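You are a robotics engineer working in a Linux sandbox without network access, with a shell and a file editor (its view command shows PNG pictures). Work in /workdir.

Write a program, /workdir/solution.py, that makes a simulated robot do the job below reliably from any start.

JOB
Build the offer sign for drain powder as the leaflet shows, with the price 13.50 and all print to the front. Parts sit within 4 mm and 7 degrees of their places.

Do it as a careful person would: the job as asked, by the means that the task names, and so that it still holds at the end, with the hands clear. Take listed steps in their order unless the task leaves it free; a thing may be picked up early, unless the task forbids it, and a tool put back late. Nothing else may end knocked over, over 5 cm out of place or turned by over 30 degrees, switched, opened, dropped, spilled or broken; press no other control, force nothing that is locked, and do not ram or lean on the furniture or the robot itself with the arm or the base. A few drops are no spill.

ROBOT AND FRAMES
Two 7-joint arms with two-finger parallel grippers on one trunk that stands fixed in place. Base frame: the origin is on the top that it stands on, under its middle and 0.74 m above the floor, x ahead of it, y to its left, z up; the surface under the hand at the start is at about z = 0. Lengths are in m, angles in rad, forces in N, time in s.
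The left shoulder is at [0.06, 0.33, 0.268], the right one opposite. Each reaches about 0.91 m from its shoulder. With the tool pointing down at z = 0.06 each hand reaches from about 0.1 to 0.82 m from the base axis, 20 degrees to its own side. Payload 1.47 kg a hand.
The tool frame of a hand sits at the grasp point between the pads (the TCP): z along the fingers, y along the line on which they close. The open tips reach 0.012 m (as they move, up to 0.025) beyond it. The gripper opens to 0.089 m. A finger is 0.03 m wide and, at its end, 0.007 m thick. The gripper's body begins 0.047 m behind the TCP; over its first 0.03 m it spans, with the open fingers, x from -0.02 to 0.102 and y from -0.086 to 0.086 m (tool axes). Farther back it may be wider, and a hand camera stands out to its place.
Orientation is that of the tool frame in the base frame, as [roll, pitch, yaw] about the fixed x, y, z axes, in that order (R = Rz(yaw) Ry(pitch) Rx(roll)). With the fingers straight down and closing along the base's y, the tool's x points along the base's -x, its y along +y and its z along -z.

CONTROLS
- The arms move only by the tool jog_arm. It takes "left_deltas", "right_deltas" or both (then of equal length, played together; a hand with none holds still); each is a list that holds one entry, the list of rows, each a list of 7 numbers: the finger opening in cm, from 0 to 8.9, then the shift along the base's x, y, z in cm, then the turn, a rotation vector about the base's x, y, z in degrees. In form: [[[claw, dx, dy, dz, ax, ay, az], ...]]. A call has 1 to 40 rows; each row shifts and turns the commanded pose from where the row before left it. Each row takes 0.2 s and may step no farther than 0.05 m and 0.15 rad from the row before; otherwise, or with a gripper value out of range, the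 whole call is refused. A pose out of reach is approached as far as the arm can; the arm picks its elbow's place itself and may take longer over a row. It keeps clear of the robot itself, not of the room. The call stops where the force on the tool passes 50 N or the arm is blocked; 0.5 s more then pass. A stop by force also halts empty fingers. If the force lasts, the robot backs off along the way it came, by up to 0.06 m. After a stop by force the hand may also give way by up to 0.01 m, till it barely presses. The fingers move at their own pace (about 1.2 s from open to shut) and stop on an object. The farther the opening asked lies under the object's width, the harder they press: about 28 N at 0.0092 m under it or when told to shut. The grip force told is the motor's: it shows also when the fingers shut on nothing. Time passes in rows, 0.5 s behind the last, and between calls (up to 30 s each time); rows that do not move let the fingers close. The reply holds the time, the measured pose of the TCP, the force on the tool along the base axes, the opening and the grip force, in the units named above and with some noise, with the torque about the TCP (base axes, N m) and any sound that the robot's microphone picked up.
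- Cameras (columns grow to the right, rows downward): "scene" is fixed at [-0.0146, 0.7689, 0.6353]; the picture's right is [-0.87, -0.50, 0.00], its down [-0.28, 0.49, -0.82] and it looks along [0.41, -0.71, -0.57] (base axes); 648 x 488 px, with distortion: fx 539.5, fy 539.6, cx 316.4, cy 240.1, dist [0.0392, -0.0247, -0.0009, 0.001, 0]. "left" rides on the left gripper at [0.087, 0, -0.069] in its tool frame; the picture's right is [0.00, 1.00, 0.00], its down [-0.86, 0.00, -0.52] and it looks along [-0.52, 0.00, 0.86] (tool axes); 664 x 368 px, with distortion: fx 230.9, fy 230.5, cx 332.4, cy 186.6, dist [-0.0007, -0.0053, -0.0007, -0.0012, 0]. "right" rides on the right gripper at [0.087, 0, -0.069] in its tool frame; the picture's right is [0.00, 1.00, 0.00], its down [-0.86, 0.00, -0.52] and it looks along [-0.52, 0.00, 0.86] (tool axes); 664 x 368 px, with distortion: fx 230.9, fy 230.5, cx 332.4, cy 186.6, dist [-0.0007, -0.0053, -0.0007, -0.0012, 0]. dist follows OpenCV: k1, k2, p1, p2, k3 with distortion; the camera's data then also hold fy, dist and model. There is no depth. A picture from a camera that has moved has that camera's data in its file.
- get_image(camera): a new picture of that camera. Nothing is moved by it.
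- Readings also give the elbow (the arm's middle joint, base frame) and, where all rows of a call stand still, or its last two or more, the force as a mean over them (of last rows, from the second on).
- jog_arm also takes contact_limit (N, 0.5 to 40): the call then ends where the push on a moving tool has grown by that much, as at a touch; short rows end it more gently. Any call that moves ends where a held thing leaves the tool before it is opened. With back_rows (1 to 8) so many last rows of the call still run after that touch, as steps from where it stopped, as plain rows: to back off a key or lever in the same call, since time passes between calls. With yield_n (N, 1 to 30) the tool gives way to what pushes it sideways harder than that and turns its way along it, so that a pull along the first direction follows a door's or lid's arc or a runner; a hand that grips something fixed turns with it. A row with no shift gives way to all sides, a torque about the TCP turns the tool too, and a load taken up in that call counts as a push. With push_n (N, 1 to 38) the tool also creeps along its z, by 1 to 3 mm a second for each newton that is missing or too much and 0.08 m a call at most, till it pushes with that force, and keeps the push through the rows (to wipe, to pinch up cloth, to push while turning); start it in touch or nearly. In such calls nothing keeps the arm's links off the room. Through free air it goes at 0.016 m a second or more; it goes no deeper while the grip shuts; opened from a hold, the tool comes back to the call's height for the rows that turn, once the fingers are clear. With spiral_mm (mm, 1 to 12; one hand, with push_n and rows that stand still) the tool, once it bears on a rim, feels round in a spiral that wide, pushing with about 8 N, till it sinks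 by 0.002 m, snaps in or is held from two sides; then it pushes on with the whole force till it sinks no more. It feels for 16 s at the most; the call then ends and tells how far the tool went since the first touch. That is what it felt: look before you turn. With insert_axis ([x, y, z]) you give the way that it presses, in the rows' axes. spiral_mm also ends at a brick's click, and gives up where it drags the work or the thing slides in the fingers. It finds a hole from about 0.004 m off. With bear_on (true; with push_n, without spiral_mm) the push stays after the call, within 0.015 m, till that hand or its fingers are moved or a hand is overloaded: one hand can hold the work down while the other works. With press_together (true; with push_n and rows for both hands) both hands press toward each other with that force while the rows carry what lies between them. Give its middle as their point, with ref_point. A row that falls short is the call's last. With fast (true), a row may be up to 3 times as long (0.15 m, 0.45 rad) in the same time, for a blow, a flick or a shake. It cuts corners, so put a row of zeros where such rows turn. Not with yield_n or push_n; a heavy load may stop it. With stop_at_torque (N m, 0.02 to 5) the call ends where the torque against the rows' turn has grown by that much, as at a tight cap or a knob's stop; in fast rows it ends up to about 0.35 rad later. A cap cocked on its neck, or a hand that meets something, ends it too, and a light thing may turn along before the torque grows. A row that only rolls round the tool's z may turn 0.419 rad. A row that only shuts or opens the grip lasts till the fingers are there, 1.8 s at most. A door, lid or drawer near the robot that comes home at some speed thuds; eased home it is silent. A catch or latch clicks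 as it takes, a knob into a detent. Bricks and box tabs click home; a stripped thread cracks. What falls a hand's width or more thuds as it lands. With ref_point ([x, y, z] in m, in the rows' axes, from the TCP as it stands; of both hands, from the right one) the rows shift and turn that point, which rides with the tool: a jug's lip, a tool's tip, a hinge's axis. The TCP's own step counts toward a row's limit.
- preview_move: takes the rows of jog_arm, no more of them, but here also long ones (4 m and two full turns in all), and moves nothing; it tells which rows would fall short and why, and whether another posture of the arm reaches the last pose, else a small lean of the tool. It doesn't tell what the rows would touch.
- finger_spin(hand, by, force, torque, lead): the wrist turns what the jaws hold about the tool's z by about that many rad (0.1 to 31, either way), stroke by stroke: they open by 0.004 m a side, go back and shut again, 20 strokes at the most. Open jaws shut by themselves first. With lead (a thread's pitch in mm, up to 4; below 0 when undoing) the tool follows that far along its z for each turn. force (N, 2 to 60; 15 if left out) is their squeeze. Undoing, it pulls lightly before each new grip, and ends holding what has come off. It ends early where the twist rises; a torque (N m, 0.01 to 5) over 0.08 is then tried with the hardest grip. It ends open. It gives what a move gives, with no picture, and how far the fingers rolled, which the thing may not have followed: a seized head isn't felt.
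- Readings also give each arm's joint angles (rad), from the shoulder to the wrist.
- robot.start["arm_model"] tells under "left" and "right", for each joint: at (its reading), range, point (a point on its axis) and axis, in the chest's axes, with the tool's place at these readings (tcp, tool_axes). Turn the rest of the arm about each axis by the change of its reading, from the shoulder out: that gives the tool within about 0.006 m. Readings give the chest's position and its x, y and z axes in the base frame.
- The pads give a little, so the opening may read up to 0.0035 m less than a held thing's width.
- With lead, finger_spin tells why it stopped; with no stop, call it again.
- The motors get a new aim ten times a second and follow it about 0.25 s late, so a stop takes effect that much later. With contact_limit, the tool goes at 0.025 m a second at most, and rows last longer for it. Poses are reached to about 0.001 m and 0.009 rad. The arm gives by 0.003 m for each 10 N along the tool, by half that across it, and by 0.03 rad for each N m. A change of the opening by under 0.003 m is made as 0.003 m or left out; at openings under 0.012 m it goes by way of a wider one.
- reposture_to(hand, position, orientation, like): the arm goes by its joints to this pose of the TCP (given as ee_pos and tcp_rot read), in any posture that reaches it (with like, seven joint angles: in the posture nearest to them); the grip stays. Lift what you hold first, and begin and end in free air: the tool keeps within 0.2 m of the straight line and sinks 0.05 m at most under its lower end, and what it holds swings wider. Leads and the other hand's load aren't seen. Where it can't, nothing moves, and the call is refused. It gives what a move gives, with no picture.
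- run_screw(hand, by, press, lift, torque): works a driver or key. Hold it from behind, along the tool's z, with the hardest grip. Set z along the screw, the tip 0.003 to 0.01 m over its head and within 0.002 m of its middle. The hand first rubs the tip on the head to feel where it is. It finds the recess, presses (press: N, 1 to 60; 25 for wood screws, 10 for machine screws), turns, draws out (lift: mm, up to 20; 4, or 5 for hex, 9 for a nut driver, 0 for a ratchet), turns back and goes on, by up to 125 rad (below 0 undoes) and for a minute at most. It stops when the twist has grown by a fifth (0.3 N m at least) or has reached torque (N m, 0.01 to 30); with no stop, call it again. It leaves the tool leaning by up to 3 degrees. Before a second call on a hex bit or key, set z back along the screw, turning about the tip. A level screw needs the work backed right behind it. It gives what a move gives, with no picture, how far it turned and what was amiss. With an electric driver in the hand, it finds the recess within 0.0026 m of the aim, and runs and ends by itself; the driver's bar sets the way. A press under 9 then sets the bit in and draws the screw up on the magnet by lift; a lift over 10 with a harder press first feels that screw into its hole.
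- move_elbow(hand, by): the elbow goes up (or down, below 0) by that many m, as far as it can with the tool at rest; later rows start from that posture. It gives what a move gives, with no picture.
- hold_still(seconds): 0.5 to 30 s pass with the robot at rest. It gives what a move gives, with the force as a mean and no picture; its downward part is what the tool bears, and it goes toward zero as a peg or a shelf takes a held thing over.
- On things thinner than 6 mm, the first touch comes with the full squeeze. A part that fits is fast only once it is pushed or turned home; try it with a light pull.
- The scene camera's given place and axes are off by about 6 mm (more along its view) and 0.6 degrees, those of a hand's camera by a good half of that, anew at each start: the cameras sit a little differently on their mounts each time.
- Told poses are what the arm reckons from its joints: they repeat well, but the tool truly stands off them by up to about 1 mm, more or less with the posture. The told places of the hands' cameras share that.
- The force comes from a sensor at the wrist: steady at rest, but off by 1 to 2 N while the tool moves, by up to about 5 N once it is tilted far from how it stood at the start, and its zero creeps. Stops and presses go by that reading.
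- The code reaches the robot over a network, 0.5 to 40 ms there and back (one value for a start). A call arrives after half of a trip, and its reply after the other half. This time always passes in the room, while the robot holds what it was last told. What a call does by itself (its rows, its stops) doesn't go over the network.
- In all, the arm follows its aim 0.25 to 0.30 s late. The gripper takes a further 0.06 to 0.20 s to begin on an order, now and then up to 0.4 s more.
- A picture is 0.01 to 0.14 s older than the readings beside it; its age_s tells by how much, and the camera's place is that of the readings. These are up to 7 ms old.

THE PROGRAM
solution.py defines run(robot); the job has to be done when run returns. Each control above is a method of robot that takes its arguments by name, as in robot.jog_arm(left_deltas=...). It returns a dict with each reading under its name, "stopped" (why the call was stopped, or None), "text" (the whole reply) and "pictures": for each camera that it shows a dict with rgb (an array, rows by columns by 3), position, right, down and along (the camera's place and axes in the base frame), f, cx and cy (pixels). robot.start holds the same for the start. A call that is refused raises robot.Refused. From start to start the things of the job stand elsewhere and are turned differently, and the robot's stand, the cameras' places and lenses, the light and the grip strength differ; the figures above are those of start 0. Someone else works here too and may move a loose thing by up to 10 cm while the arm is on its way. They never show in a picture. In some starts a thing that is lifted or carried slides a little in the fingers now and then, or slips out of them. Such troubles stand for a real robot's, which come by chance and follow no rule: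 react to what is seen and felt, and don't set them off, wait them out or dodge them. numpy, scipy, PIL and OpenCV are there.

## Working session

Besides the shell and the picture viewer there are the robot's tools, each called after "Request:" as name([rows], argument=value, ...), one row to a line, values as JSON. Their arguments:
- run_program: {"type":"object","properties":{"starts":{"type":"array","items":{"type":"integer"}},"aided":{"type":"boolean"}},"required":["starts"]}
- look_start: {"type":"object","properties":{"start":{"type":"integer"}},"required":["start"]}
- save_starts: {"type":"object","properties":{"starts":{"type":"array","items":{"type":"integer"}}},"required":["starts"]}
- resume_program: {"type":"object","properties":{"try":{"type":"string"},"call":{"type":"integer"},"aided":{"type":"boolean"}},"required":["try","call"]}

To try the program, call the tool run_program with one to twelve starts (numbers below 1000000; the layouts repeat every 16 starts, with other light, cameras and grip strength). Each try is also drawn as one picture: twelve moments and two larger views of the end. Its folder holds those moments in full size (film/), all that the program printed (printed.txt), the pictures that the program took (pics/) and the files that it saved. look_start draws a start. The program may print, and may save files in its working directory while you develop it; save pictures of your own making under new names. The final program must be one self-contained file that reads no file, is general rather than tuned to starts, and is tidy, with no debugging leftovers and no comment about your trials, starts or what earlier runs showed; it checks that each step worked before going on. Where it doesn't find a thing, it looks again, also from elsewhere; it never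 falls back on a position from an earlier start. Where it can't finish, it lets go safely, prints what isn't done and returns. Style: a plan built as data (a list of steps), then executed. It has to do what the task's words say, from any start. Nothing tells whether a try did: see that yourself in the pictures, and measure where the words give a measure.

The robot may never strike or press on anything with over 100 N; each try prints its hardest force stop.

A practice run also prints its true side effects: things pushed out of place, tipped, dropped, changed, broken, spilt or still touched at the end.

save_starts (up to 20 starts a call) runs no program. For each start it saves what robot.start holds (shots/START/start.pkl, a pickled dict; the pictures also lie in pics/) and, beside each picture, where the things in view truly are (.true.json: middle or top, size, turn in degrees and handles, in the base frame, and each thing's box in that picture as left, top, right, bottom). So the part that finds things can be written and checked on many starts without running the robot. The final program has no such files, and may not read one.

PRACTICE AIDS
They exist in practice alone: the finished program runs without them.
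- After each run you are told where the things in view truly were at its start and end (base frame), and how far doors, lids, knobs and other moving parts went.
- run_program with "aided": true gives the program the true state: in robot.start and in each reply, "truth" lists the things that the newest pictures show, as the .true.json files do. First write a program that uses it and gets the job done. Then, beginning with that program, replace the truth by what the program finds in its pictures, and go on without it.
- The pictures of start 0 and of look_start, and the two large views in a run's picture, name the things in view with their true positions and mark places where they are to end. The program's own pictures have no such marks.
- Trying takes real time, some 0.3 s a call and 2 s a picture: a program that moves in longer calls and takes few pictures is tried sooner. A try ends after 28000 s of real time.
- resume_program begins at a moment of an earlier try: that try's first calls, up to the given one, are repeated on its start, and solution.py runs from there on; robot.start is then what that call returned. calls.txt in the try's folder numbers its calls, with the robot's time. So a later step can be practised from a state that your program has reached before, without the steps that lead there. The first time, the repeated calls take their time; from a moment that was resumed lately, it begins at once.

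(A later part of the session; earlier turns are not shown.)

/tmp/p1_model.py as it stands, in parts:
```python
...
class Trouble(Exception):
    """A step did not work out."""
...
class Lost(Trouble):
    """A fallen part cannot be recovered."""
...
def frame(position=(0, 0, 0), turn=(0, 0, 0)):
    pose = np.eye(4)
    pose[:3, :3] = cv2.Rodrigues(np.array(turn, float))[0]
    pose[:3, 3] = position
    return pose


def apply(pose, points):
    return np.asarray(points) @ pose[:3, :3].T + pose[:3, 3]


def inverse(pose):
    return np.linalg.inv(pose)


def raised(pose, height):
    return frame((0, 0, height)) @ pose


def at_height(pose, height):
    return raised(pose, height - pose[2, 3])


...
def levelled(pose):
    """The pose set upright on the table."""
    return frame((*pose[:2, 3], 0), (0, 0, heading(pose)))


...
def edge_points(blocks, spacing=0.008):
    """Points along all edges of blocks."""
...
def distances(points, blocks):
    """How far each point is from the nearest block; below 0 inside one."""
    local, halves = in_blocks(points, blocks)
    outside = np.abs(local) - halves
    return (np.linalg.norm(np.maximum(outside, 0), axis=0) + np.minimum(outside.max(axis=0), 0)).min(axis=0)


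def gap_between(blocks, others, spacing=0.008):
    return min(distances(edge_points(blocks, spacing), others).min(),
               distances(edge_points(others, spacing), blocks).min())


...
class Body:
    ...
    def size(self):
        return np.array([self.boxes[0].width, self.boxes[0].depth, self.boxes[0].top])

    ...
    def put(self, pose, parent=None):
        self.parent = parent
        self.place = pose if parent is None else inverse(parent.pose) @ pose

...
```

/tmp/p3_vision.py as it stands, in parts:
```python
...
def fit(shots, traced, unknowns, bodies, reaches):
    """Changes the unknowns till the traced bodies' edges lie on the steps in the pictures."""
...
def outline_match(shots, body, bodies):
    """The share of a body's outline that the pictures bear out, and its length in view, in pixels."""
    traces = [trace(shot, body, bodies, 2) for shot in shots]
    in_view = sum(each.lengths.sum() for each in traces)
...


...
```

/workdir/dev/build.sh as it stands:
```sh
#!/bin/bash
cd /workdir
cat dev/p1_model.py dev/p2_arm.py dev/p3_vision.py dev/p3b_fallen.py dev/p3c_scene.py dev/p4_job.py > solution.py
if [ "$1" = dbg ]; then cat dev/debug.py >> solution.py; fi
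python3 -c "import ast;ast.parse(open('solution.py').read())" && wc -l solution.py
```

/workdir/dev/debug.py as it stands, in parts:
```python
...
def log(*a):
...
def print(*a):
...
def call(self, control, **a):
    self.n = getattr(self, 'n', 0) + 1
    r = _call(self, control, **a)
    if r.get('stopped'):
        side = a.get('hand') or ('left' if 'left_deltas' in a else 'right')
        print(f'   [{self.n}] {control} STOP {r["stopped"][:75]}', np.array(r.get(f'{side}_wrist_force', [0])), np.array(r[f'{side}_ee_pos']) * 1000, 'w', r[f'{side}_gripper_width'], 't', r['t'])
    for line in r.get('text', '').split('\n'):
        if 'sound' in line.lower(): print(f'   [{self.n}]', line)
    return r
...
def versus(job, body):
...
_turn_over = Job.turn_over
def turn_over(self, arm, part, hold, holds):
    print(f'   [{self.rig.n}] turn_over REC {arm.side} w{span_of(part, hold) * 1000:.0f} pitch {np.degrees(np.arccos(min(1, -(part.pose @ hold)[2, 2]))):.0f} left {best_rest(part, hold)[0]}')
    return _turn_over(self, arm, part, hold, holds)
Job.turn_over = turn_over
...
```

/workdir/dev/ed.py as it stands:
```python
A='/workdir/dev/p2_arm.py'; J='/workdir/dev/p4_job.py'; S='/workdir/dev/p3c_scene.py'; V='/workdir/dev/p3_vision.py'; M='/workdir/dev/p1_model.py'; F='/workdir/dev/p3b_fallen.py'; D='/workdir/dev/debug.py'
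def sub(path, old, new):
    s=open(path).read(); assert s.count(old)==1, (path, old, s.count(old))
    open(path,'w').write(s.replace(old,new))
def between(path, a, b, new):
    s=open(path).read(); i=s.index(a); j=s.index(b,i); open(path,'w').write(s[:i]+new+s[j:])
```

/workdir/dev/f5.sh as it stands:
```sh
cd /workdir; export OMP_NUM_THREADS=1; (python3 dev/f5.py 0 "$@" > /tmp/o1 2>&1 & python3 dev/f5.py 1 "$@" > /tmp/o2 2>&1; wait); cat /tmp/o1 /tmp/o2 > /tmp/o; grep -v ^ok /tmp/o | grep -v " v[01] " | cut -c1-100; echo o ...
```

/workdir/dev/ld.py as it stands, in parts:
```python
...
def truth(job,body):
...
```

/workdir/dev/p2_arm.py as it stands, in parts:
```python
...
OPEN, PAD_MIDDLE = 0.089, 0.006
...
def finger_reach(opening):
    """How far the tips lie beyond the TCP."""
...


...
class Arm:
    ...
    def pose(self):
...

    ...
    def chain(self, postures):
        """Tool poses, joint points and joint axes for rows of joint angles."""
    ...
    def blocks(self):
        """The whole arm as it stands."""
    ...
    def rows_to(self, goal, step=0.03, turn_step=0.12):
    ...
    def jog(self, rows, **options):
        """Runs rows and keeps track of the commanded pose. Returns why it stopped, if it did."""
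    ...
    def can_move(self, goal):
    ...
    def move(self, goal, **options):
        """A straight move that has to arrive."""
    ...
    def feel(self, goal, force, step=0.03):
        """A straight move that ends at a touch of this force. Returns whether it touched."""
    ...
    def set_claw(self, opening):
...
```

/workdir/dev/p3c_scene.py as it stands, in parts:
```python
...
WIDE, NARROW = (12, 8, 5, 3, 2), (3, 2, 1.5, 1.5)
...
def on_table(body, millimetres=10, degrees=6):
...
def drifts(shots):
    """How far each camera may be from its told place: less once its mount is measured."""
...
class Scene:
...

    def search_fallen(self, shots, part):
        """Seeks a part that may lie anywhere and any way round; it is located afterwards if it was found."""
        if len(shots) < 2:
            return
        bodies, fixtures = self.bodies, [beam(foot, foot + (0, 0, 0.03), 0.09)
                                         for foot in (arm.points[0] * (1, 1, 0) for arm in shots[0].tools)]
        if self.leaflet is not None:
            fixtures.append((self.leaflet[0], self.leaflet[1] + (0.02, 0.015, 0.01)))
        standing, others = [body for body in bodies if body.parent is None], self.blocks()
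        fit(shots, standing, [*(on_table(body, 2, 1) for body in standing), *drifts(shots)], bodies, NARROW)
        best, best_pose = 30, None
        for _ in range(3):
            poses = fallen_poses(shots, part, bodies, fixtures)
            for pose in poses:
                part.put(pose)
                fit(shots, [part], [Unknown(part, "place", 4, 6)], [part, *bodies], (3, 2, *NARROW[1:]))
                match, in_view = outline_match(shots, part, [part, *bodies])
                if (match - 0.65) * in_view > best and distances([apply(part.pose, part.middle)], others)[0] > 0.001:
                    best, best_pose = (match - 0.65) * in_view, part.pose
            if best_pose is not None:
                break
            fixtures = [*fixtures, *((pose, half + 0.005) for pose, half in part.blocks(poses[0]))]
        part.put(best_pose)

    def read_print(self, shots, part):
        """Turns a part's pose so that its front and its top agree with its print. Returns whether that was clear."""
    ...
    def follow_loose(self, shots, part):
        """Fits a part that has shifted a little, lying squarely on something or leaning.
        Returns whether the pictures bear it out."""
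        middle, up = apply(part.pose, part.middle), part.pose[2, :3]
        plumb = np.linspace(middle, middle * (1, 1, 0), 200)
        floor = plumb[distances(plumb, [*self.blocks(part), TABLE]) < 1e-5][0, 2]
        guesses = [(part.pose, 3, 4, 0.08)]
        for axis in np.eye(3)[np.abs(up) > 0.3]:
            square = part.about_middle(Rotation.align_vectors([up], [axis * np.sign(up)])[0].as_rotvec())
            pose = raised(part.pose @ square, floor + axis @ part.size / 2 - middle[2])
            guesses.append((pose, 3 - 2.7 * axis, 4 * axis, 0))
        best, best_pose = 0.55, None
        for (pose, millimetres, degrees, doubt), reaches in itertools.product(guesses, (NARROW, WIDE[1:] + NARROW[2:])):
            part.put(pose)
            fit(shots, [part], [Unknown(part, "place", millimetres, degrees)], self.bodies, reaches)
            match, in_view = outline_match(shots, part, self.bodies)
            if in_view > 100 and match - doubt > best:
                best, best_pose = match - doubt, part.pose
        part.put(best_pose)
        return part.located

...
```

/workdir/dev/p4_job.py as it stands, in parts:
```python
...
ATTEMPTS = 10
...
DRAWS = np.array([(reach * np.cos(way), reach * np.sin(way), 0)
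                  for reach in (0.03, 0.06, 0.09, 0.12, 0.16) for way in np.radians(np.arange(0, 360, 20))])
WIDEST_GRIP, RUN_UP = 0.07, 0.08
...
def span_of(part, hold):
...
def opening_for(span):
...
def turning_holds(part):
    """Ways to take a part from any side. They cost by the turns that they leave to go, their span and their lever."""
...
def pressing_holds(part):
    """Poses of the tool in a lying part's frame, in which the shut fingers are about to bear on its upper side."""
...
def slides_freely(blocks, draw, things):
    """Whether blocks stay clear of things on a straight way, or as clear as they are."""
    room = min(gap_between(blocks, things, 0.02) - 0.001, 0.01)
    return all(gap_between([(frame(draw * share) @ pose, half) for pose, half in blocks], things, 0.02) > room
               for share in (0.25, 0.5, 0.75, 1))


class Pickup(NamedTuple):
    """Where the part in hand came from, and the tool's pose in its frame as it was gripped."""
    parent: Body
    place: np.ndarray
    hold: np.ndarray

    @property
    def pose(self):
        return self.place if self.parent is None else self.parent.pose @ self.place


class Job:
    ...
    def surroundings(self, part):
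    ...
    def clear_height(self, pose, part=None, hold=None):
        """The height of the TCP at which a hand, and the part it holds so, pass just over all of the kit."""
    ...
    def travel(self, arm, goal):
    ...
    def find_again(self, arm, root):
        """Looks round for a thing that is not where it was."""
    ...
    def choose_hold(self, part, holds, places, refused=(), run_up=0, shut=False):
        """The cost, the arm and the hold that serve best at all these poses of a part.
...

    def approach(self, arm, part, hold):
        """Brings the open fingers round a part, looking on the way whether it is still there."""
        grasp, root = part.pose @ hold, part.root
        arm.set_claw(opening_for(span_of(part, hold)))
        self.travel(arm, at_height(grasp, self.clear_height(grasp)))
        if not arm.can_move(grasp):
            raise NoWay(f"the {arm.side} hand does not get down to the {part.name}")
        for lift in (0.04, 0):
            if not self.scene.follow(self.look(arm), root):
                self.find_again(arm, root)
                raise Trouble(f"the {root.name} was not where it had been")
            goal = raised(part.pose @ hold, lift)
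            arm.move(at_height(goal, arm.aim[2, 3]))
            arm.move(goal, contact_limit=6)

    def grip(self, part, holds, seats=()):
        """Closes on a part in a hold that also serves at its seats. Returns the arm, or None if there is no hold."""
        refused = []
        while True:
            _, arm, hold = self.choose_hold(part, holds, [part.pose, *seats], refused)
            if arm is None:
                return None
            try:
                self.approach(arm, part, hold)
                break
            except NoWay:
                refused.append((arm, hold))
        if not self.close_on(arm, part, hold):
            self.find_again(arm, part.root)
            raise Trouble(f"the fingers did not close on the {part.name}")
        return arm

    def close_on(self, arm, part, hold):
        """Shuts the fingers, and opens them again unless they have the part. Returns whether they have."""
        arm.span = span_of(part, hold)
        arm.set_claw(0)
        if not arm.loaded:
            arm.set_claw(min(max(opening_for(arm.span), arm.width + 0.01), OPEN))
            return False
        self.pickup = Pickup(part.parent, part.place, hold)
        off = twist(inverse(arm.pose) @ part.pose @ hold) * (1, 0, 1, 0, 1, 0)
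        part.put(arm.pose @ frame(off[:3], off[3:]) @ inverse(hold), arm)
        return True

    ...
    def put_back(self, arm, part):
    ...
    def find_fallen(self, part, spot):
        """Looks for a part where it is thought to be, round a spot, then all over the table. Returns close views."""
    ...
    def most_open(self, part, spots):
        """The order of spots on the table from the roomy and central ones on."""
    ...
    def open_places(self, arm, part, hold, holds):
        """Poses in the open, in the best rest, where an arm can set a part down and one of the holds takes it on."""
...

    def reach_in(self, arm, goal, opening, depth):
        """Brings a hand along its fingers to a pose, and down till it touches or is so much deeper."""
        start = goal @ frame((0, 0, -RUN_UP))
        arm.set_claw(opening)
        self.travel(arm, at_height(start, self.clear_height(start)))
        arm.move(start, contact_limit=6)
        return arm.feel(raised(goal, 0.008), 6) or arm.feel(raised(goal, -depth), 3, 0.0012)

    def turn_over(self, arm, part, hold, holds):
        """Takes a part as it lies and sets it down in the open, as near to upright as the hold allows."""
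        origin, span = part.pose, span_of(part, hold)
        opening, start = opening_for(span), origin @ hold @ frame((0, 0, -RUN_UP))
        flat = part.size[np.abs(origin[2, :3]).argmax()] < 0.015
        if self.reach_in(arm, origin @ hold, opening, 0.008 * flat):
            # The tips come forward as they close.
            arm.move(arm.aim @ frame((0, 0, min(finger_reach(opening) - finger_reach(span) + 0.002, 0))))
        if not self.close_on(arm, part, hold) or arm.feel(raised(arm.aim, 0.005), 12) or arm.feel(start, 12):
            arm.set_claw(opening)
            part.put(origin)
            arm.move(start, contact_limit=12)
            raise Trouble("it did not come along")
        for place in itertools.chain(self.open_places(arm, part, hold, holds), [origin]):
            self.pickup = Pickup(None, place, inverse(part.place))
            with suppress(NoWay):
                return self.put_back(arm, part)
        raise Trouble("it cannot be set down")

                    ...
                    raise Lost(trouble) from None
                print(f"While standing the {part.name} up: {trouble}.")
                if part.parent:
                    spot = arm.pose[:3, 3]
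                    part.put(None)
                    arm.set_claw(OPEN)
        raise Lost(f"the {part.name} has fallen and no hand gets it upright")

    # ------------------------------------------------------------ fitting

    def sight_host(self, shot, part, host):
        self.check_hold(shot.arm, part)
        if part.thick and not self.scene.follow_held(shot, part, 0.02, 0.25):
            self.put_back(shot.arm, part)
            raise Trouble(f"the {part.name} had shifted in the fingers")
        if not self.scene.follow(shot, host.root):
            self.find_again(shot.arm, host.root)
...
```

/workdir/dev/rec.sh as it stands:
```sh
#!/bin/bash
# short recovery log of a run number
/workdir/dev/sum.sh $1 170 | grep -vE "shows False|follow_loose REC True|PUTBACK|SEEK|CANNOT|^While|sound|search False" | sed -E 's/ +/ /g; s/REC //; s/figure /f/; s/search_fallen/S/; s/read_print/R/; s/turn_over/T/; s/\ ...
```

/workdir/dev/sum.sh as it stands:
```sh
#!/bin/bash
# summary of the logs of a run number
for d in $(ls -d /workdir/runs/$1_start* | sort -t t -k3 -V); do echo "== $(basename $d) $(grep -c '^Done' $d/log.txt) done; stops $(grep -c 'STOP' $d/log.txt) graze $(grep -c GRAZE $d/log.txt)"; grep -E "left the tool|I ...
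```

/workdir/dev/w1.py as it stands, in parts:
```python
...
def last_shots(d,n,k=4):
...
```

View /workdir/a.png

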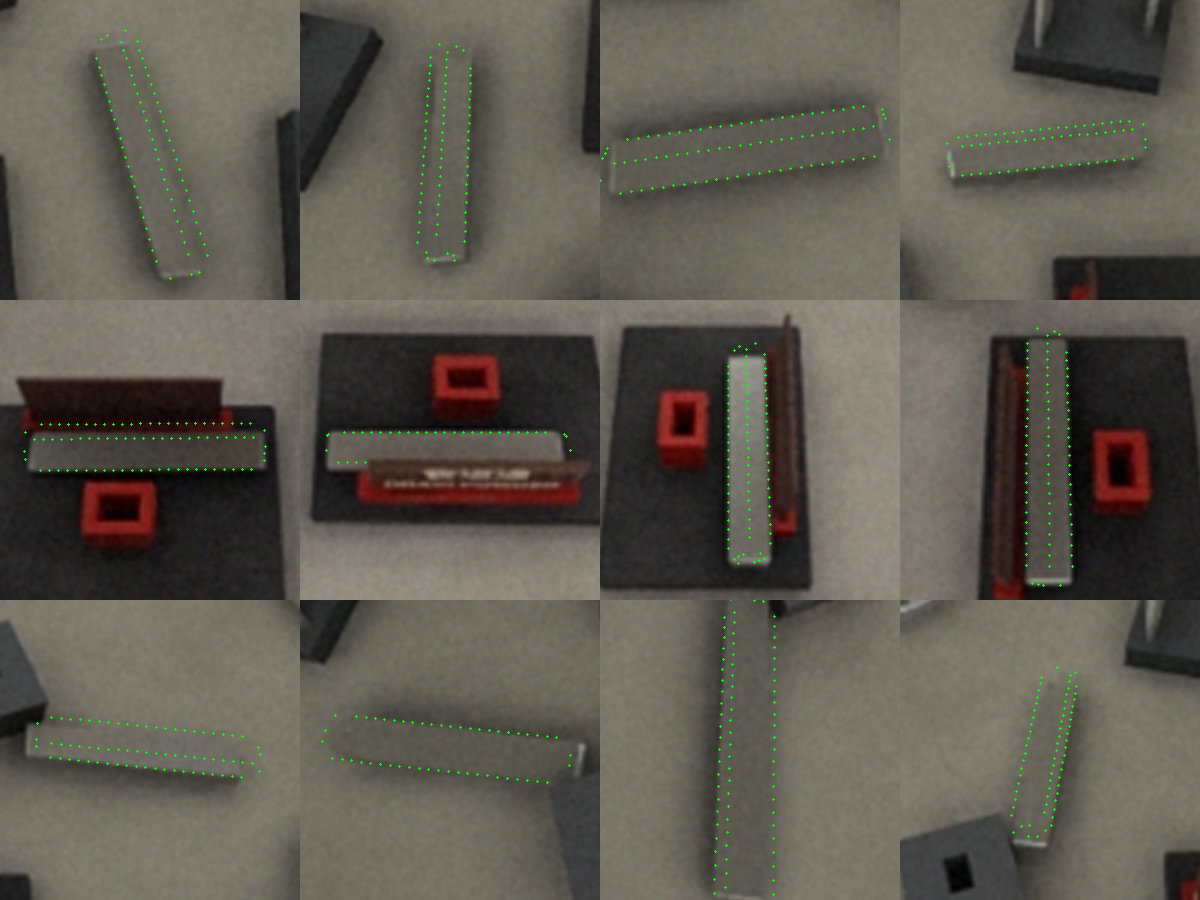

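```bash
cd /workdir && cat > /tmp/e.py <<'EOF'
exec(open('/workdir/dev/ed.py').read())
sub(J,'''    def approach(self, arm, part, hold):''','''    def choices(self, part, holds, places, refused, run_up=0, shut=False):
        """Pairs of arm and hold from the best on. Each joins the refused, so that its like is not given again."""
        while (choice := self.choose_hold(part, holds, places, refused, run_up, shut)[1:])[0]:
            refused.append(choice)
            yield choice

    def approach(self, arm, part, hold):''')
between(J,"        refused = []\n        while True:","    def close_on(",'''        for arm, hold in self.choices(part, holds, [part.pose, *seats], []):
            try:
                self.approach(arm, part, hold)
            except NoWay:
                continue
            if self.close_on(arm, part, hold):
                return arm
            self.find_again(arm, part.root)
            raise Trouble(f"the fingers did not close on the {part.name}")
        return None

''')
between(J,"    def reach_in(","    # ------------------------------------------------------------ fitting",'''    def reach_in(self, part, holds, places, refused, shut=False):
        """Brings the first hand that gets there along its fingers to a part; at a flat one, on down to a touch.
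        Returns the arm and the hold, or None."""
        flat = shut or part.size[np.abs(part.pose[2, :3]).argmax()] < 0.015
        for arm, hold in itertools.islice(self.choices(part, holds, places, refused, RUN_UP, shut), 6):
            goal, span = part.pose @ hold, 0 if shut else span_of(part, hold)
            start = goal @ frame((0, 0, -RUN_UP))
            with suppress(NoWay):
                arm.set_claw(0 if shut else opening_for(span))
                self.travel(arm, at_height(start, self.clear_height(start)))
                arm.move(start, contact_limit=6)
                if not arm.can_move(goal):
                    continue
                if arm.feel(raised(goal, 0.008), 6) or arm.feel(raised(goal, -0.01 * flat), 3, 0.0012):
                    # The tips come forward as they close.
                    arm.move(arm.aim @ frame((0, 0, min(finger_reach(arm.claw) - finger_reach(span) + 0.002, 0))))
                return arm, hold
        return None

    def turn_over(self, arm, hold, part, holds):
        """Takes a part as it lies and sets it down in the open, as near to upright as the hold allows."""
        origin, opening, start = part.pose, arm.claw, part.pose @ hold @ frame((0, 0, -RUN_UP))
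        if not self.close_on(arm, part, hold) or arm.feel(raised(arm.aim, 0.005), 12) or arm.feel(start, 12):
            arm.set_claw(opening)
            part.put(origin)
            arm.move(start, contact_limit=12)
            raise Trouble("it did not come along")
        for place in itertools.chain(self.open_places(arm, part, hold, holds), [origin]):
            self.pickup = Pickup(None, place, inverse(part.place))
            with suppress(NoWay):
                return self.put_back(arm, part)
        raise Trouble("it cannot be set down")

    def drag(self, part, passed):
        """Draws a part that no hand can take toward the open, under shut fingers; passes over so many ways."""
        things, presses, refused = self.surroundings(part), pressing_holds(part), []
        draws = (draw for draw in DRAWS[self.most_open(part, apply(part.pose, part.middle) + DRAWS)]
                 if slides_freely(part.blocks(raised(part.pose, 0.003)), draw, things))
        for draw in itertools.islice(draws, passed, None):
            if reached := self.reach_in(part, presses, [part.pose, frame(draw) @ part.pose], refused, shut=True):
                arm, start = reached[0], reached[0].aim.copy()
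                arm.jog([[0] * 7] * 3 + arm.rows_to(frame(draw) @ start, 0.005), push_n=4, insert_axis=[0, 0, -1], contact_limit=12)
                part.put(frame((arm.pose - start)[:3, 3] * (1, 1, 0)) @ part.pose)
                arm.move(arm.aim @ frame((0, 0, -RUN_UP)), contact_limit=12)
                return arm.set_claw(OPEN)
        raise Lost(f"the {part.name} has fallen out of reach")

    def recover(self, part, spot=None):
        """Finds a fallen part and, a quarter turn at a time, stands it upright on the table."""
        holds, refused, drags = turning_holds(part), [], itertools.count()
        for _ in range(ATTEMPTS):
            shots = self.find_fallen(part, part.pose[:3, 3] if part.located else spot)
            if self.scene.read_print(shots, part) and part.pose[2, 2] > 0.995 and part.pose[2, 3] < 0.004:
                return part.put(levelled(part.pose))
            try:
                if reached := self.reach_in(part, holds, [part.pose], refused):
                    self.turn_over(*reached, part, holds)
                else:
                    self.drag(part, next(drags))
                refused.clear()
            except Trouble as trouble:
                if isinstance(trouble, Lost) or (part.parent and part.parent.loaded):
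                    raise Lost(trouble) from None
                print(f"While standing the {part.name} up: {trouble}.")
                if arm := part.parent:
                    spot = arm.pose[:3, 3]
                    part.put(None)
                    arm.set_claw(OPEN)
        raise Lost(f"the {part.name} has fallen and no hand gets it upright")

''')
sub(D,"def turn_over(self, arm, part, hold, holds):","def turn_over(self, arm, hold, part, holds):")
sub(D,"_turn_over(self, arm, part, hold, holds)","_turn_over(self, arm, hold, part, holds)")
sub(D,"    if r.get('stopped'):","    if 'push_n' in a: log(f'   [{self.n}] PUSH REC', r['text'][:260].replace('\\n', ' '), [r[k] for k in r if 'wrist_force' in k])\n    if r.get('stopped'):")
EOF
python3 /tmp/e.py; dev/rec.sh 035 | cut -c1-130 | awk '/^==/{p=($0 ~ /start(6|8) /)} p' | grep -E "==|drag| R " | head -20; python3 dev/resume.py 035_start6:214:post 035_start8:559:figure_5 035_start1:895:figure_3
```

```text
== 035_start6 2 done; stops 6 graze 0
 [213] R True 0.00 post at [247 60 19] up [0 1 0] err [-0.2 -0.4 -0.3] tilt 90/90
 [233] drag post at [241 60 19] up [0 1 0] err [-3.3 -0.6 -0.3] tilt 90/90
 [263] R True 0.00 post at [245 60 19] up [0 1 0] err [0.2 -0.2 -0.7] tilt 90/90
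 [283] drag post at [213 49 22] up [0 1 0] err [-15 -9.3 2.2] tilt 90/90
== 035_start8 6 done; stops 14 graze 8
 [282] R True 0.29 f1 at [339 417 2.3] up [0 -1 0] err [0.4 0.8 -0.7] tilt 90/90
 [333] R True 0.36 f1 at [339 0.6 2.5] up [0 -1 0] err [-0.5 1.6 -0.5] tilt 90/90
 [391] R True 0.20 f1 at [339 0.8 32] up [0 0 1] err [-0.6 0.8 -0.4] tilt 2/1
 [559] R False 0.00 f5 at [302 16 2.4] up [0 1 0] err [0 0.1 -0.6] tilt 90/90
 [570] drag f5 at [348 -22 2.4] up [0 1 0] err [32 -25 -0.6] tilt 90/90
2005 solution.py
035_start6 call 214 t 307.5
035_start8 call 563 t 866.8
035_start1 call 898 t 1486.9
```

Request:
resume_program(try="035_start6", call=214, aided=true)

```text
start 6: the program ran to its end; ended at 1015 s after 481 calls; force stops 0; side effects: none; picture: runs/041_start6/film.png
truly, at the start (base frame, m): sign post middle [0.192, 0.199, 0.066], turned -99.0 degrees; sign head middle [0.121, -0.222, 0.02], turned 176.0 degrees; figure one tile middle [0.368, 0.354, 0.038], turned -85.0 degrees; figure three tile middle [0.363, 0.408, 0.038], turned -85.0 degrees; figure five tile middle [0.29, 0.428, 0.038], turned -85.0 degrees; figure zero tile middle [0.306, 0.267, 0.038], turned -85.0 degrees; offer card middle [0.387, -0.244, 0.067], turned -97.0 degrees; drain powder card middle [0.329, -0.146, 0.036], turned -97.0 degrees; leaflet middle [0.553, 0.093, 0.133], turned -94.0 degrees; figure eight tile middle [0.296, 0.374, 0.038], turned -85.0 degrees; sign base middle [0.27, 0.05, 0.021], turned -90.0 degrees; figure holder middle [0.333, 0.351, 0.009], turned -85.0 degrees; figure two tile middle [0.301, 0.321, 0.038], turned -85.0 degrees; figure seven tile middle [0.373, 0.3, 0.038], turned -85.0 degrees; post holder middle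 [0.192, 0.199, 0.015], turned -99.0 degrees; card holder middle [0.356, -0.21, 0.011], turned -97.0 degrees
truly, at the end (base frame, m): sign post middle [0.235, 0.062, 0.02], turned -172.0 degrees; sign head middle [0.121, -0.222, 0.02], turned 176.0 degrees; figure one tile middle [0.368, 0.354, 0.038], turned -85.0 degrees; figure three tile middle [0.363, 0.408, 0.038], turned -85.0 degrees; figure five tile middle [0.29, 0.428, 0.038], turned -85.0 degrees; figure zero tile middle [0.306, 0.267, 0.038], turned -85.0 degrees; offer card middle [0.387, -0.244, 0.067], turned -97.0 degrees; drain powder card middle [0.216, 0.047, 0.04], turned -81.0 degrees
While standing the post up: it did not come along.
While standing the post up: it did not come along.
While standing the post up: it did not come along.
While standing the post up: it did not come along.
While standing the post up: it did not come along.
While standing the post up: it did not come along.
While standing the post up: it did not come along.
While standing the post up: it did not come along.
Stopped: the post has fallen and no hand gets it upright. Not done: resumed.
```

```bash
cd /workdir; dev/sum.sh 041 420 | head -20; tail -3 runs/041_start6/log.txt | cut -c1-300
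```

```text
== 041_start6 0 done; stops 12 graze 0
   [21] follow_loose REC True 4 shots 0.86
   [21] read_print REC True 0.00 post at [247.8  60.7  19.7] up [0. 1. 0.] err [-0.2 -0.3 -0.3] tilt 90/90
   [22] shut 0.0 z 0.3796 [0.4 0.4 0.5]
   [40] PUSH REC t: 374.9 left_ee_pos: [-0.4202, 0.4599, 0.3804] left_tcp_rot: [3.14, 0.0, 2.839] left_wrist_force: [-0.3, 0.4, 0.3] left_wrist_torque: [-0.04, -0.05, 0.0] left_gripper_width: 0.0888 left_grasp_force: 0.0 left_joint angles: [-2.309, 0.105, -0.616, 1.501, 0.063, [[-0.3, 0.4, 0.3], [-0.2, -0.7, 2.5]]
   [42] drag REC post at [236.8  60.8  19.7] up [0. 1. 0.] err [-6.2 -1.2 -0.3] tilt 90/90
   [73] follow_loose REC True 4 shots 0.82
   [73] read_print REC True 0.00 post at [243.3  61.7  19.3] up [-0.  1.  0.] err [ 0.3 -0.3 -0.7] tilt 90/90
   [74] shut 0.0 z 0.3802 [0.3 0.1 0.9]
   [93] PUSH REC t: 471.0 left_ee_pos: [-0.4202, 0.4601, 0.3797] left_tcp_rot: [3.14, 0.0, 2.845] left_wrist_force: [-0.3, 0.4, 0.2] left_wrist_torque: [-0.05, -0.04, -0.01] left_gripper_width: 0.0888 left_grasp_force: 0.0 left_joint angles: [-2.433, 0.096, -0.478, 1.503, 0.04 [[-0.3, 0.4, 0.2], [-0.5, 0.1, 1.7]]
   [95] drag REC post at [217.   51.8  19.3] up [-0.  1.  0.] err [-18.  -10.2  -0.7] tilt 90/90
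   [126] follow_loose REC False 4 shots 0.00
   [139] search_fallen REC post at [235.2  61.5  29.7] up [-0.1  1.   0. ] err [ 0.2 -0.5  9.7] tilt 89/90
   [159] follow_loose REC True 4 shots 0.71
   [159] read_print REC True 0.00 post at [235.2  62.1  31.2] up [0. 1. 0.] err [ 0.2  0.1 11.2] tilt 90/90
   [177] turn_over REC right w20 pitch 45 left 0
   [178] shut 0.0 z 0.0934 [0.3 0.3 0.7]
   [179] close_on False w 0.0377
While standing the post up: it did not come along.
   [211] follow_loose REC True 4 shots 0.71
   [462] close_on False w 0.0377
While standing the post up: it did not come along.
Stopped: the post has fallen and no hand gets it upright. Not done: resumed.
```

```bash
cd /workdir && cat > /tmp/e.py <<'EOF'
exec(open('/workdir/dev/ed.py').read())
between(J,'''    room = min(gap_between(blocks, things, 0.02) - 0.001, 0.01)''',"\n\nclass Pickup",'''    shifts = np.linspace(0, draw, int(np.linalg.norm(draw) / 0.008) + 2)[:, None]
    gaps = np.minimum(*(distances((edge_points(moving, 0.02) + way).reshape(-1, 3), still).reshape(len(way), -1).min(1)
                        for moving, way, still in [(blocks, shifts, things), (things, -shifts, blocks)]))
    return gaps.min() > min(gaps[0] - 0.001, 0.01)
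''')
sub(S,'''    def search_fallen(self, shots, part):''','''    def settle(self, shots, but):
        """Fits the things that stand on the table to new pictures, as they may have been nudged."""
        bodies = self.bodies
        for body in bodies:
            if body.parent is None and body is not but:
                place, (match, in_view) = body.place, outline_match(shots, body, bodies)
                fit(shots, [body], [on_table(body)], bodies, NARROW if match > 0.7 else WIDE + NARROW[2:])
                if in_view < 200 or outline_match(shots, body, bodies)[0] < max(match, 0.6):
                    body.place = place

    def search_fallen(self, shots, part):''')
sub(S,'''        standing, others = [body for body in bodies if body.parent is None], self.blocks()
        fit(shots, standing, [*(on_table(body, 2, 1) for body in standing), *drifts(shots)], bodies, NARROW)
        best, best_pose = 30, None
''','''        self.settle(shots, part)
        best, best_pose, others = 30, None, self.blocks()
''')
sub(S,'''        middle, up = apply(part.pose, part.middle), part.pose[2, :3]
''','''        self.settle(shots, part)
        middle, up = apply(part.pose, part.middle), part.pose[2, :3]
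''')
sub(D,"log(f'   [{self.n}] PUSH REC', r['text'][:260].replace('\\n', ' '), [r[k] for k in r if 'wrist_force' in k])","log(f'   [{self.n}] PUSH REC', r['stopped'], r[('left' if 'left_deltas' in a else 'right') + '_wrist_force'])")
EOF
python3 /tmp/e.py; cat > /tmp/a.py <<'EOF'
exec(open('/workdir/dev/w1.py').read())
import time
for n in (21,126,159):
    job,shots=last_shots('runs/041_start6',n); part=job.kit['post']
    print(n,versus(job,job.kit['base'])); t0=time.time()
    r=job.scene.follow_loose(shots,part); print(r,time.time()-t0,[versus(job,b) for b in job.scene.bodies if b.parent is None and b is not part], r and (apply(part.pose,part.middle)-truth(job,part)['centre'])*1000)
    if n==21:
        t0=time.time(); print([d[:2]*1000 for d in DRAWS if slides_freely(part.blocks(raised(part.pose,.003)),d,job.surroundings(part))],time.time()-t0)
EOF
python3 /tmp/a.py; dev/f5.sh
```

```text
21 base err [0.  0.5 0.7] yaw 0.0 tilt 0
True 0.49030542373657227 ['base err [0.  0.2 0.7] yaw 0.1 tilt 0', 'head err [ 1.1  0.  -0. ] yaw -0.3 tilt 0', 'card holder err [ 1.3  0.  -0.1] yaw 0.1 tilt 0', 'figure holder err [-0.4  0.  -0.4] yaw 0.5 tilt 0', 'post holder err [ 0.2 -0.6 -0.2] yaw 0.5 tilt 0'] [-0.2 -0.3 -0.3]
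[array([ 5.2, 29.5]), array([  5.2, -29.5]), array([10.4, 59.1]), array([ 10.4, -59.1]), array([15.6, 88.6]), array([ 20.8, 118.2]), array([ 27.8, 157.6])] 0.27744483947753906
126 base err [13.  -3.5  0.7] yaw -9.0 tilt 0
False 0.5216813087463379 ['base err [-0.4 -0.3  0.7] yaw 0.4 tilt 0', 'head err [ 0.8  0.2 -0. ] yaw -0.2 tilt 0', 'card holder err [ 1.2  0.1 -0.1] yaw 0.0 tilt 0', 'figure holder err [-0.5 -0.1 -0.4] yaw 0.6 tilt 0', 'post holder err [-0.1 -0.4 -0.2] yaw 0.5 tilt 0'] False
159 base err [12.3 -2.9  0.7] yaw -9.7 tilt 0
True 0.5211200714111328 ['base err [ 0.1 -0.1  0.7] yaw -0.0 tilt 0', 'head err [ 1.2 -0.1 -0. ] yaw -0.2 tilt 0', 'card holder err [ 1.2 -0.1 -0.1] yaw 0.1 tilt 0', '', 'post holder err [-0.1 -0.5 -0.2] yaw 0.5 tilt 0'] [ 0.2  0.1 -0.6]
WRONG 3_9:179 pt v4 e13 m0.72/632 cand [11] 7s
MISS 5_1:828 f3 v2 e-1 m0.00/0 cand [984, 557, 1020] 18s
WRONG 5_6:182 pt v4 e13 m0.88/563 cand [2] 7s
MISS 5_9:180 pt v4 e-1 m0.00/0 cand [10, 362, 233] 19s
ok: 55 m0.72/616 m0.74/601 m0.80/221 m0.80/563 m0.83/232 m0.86/616 m0.87/331 m0.88/319 m0.88/567 m0.88/653 m0.89/168 m0.89/328 wrong-unseen: 1
```

```bash
cd /workdir; dev/build.sh dbg && cat dev/x_inject.py >> solution.py
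```

```text
2016 solution.py
```

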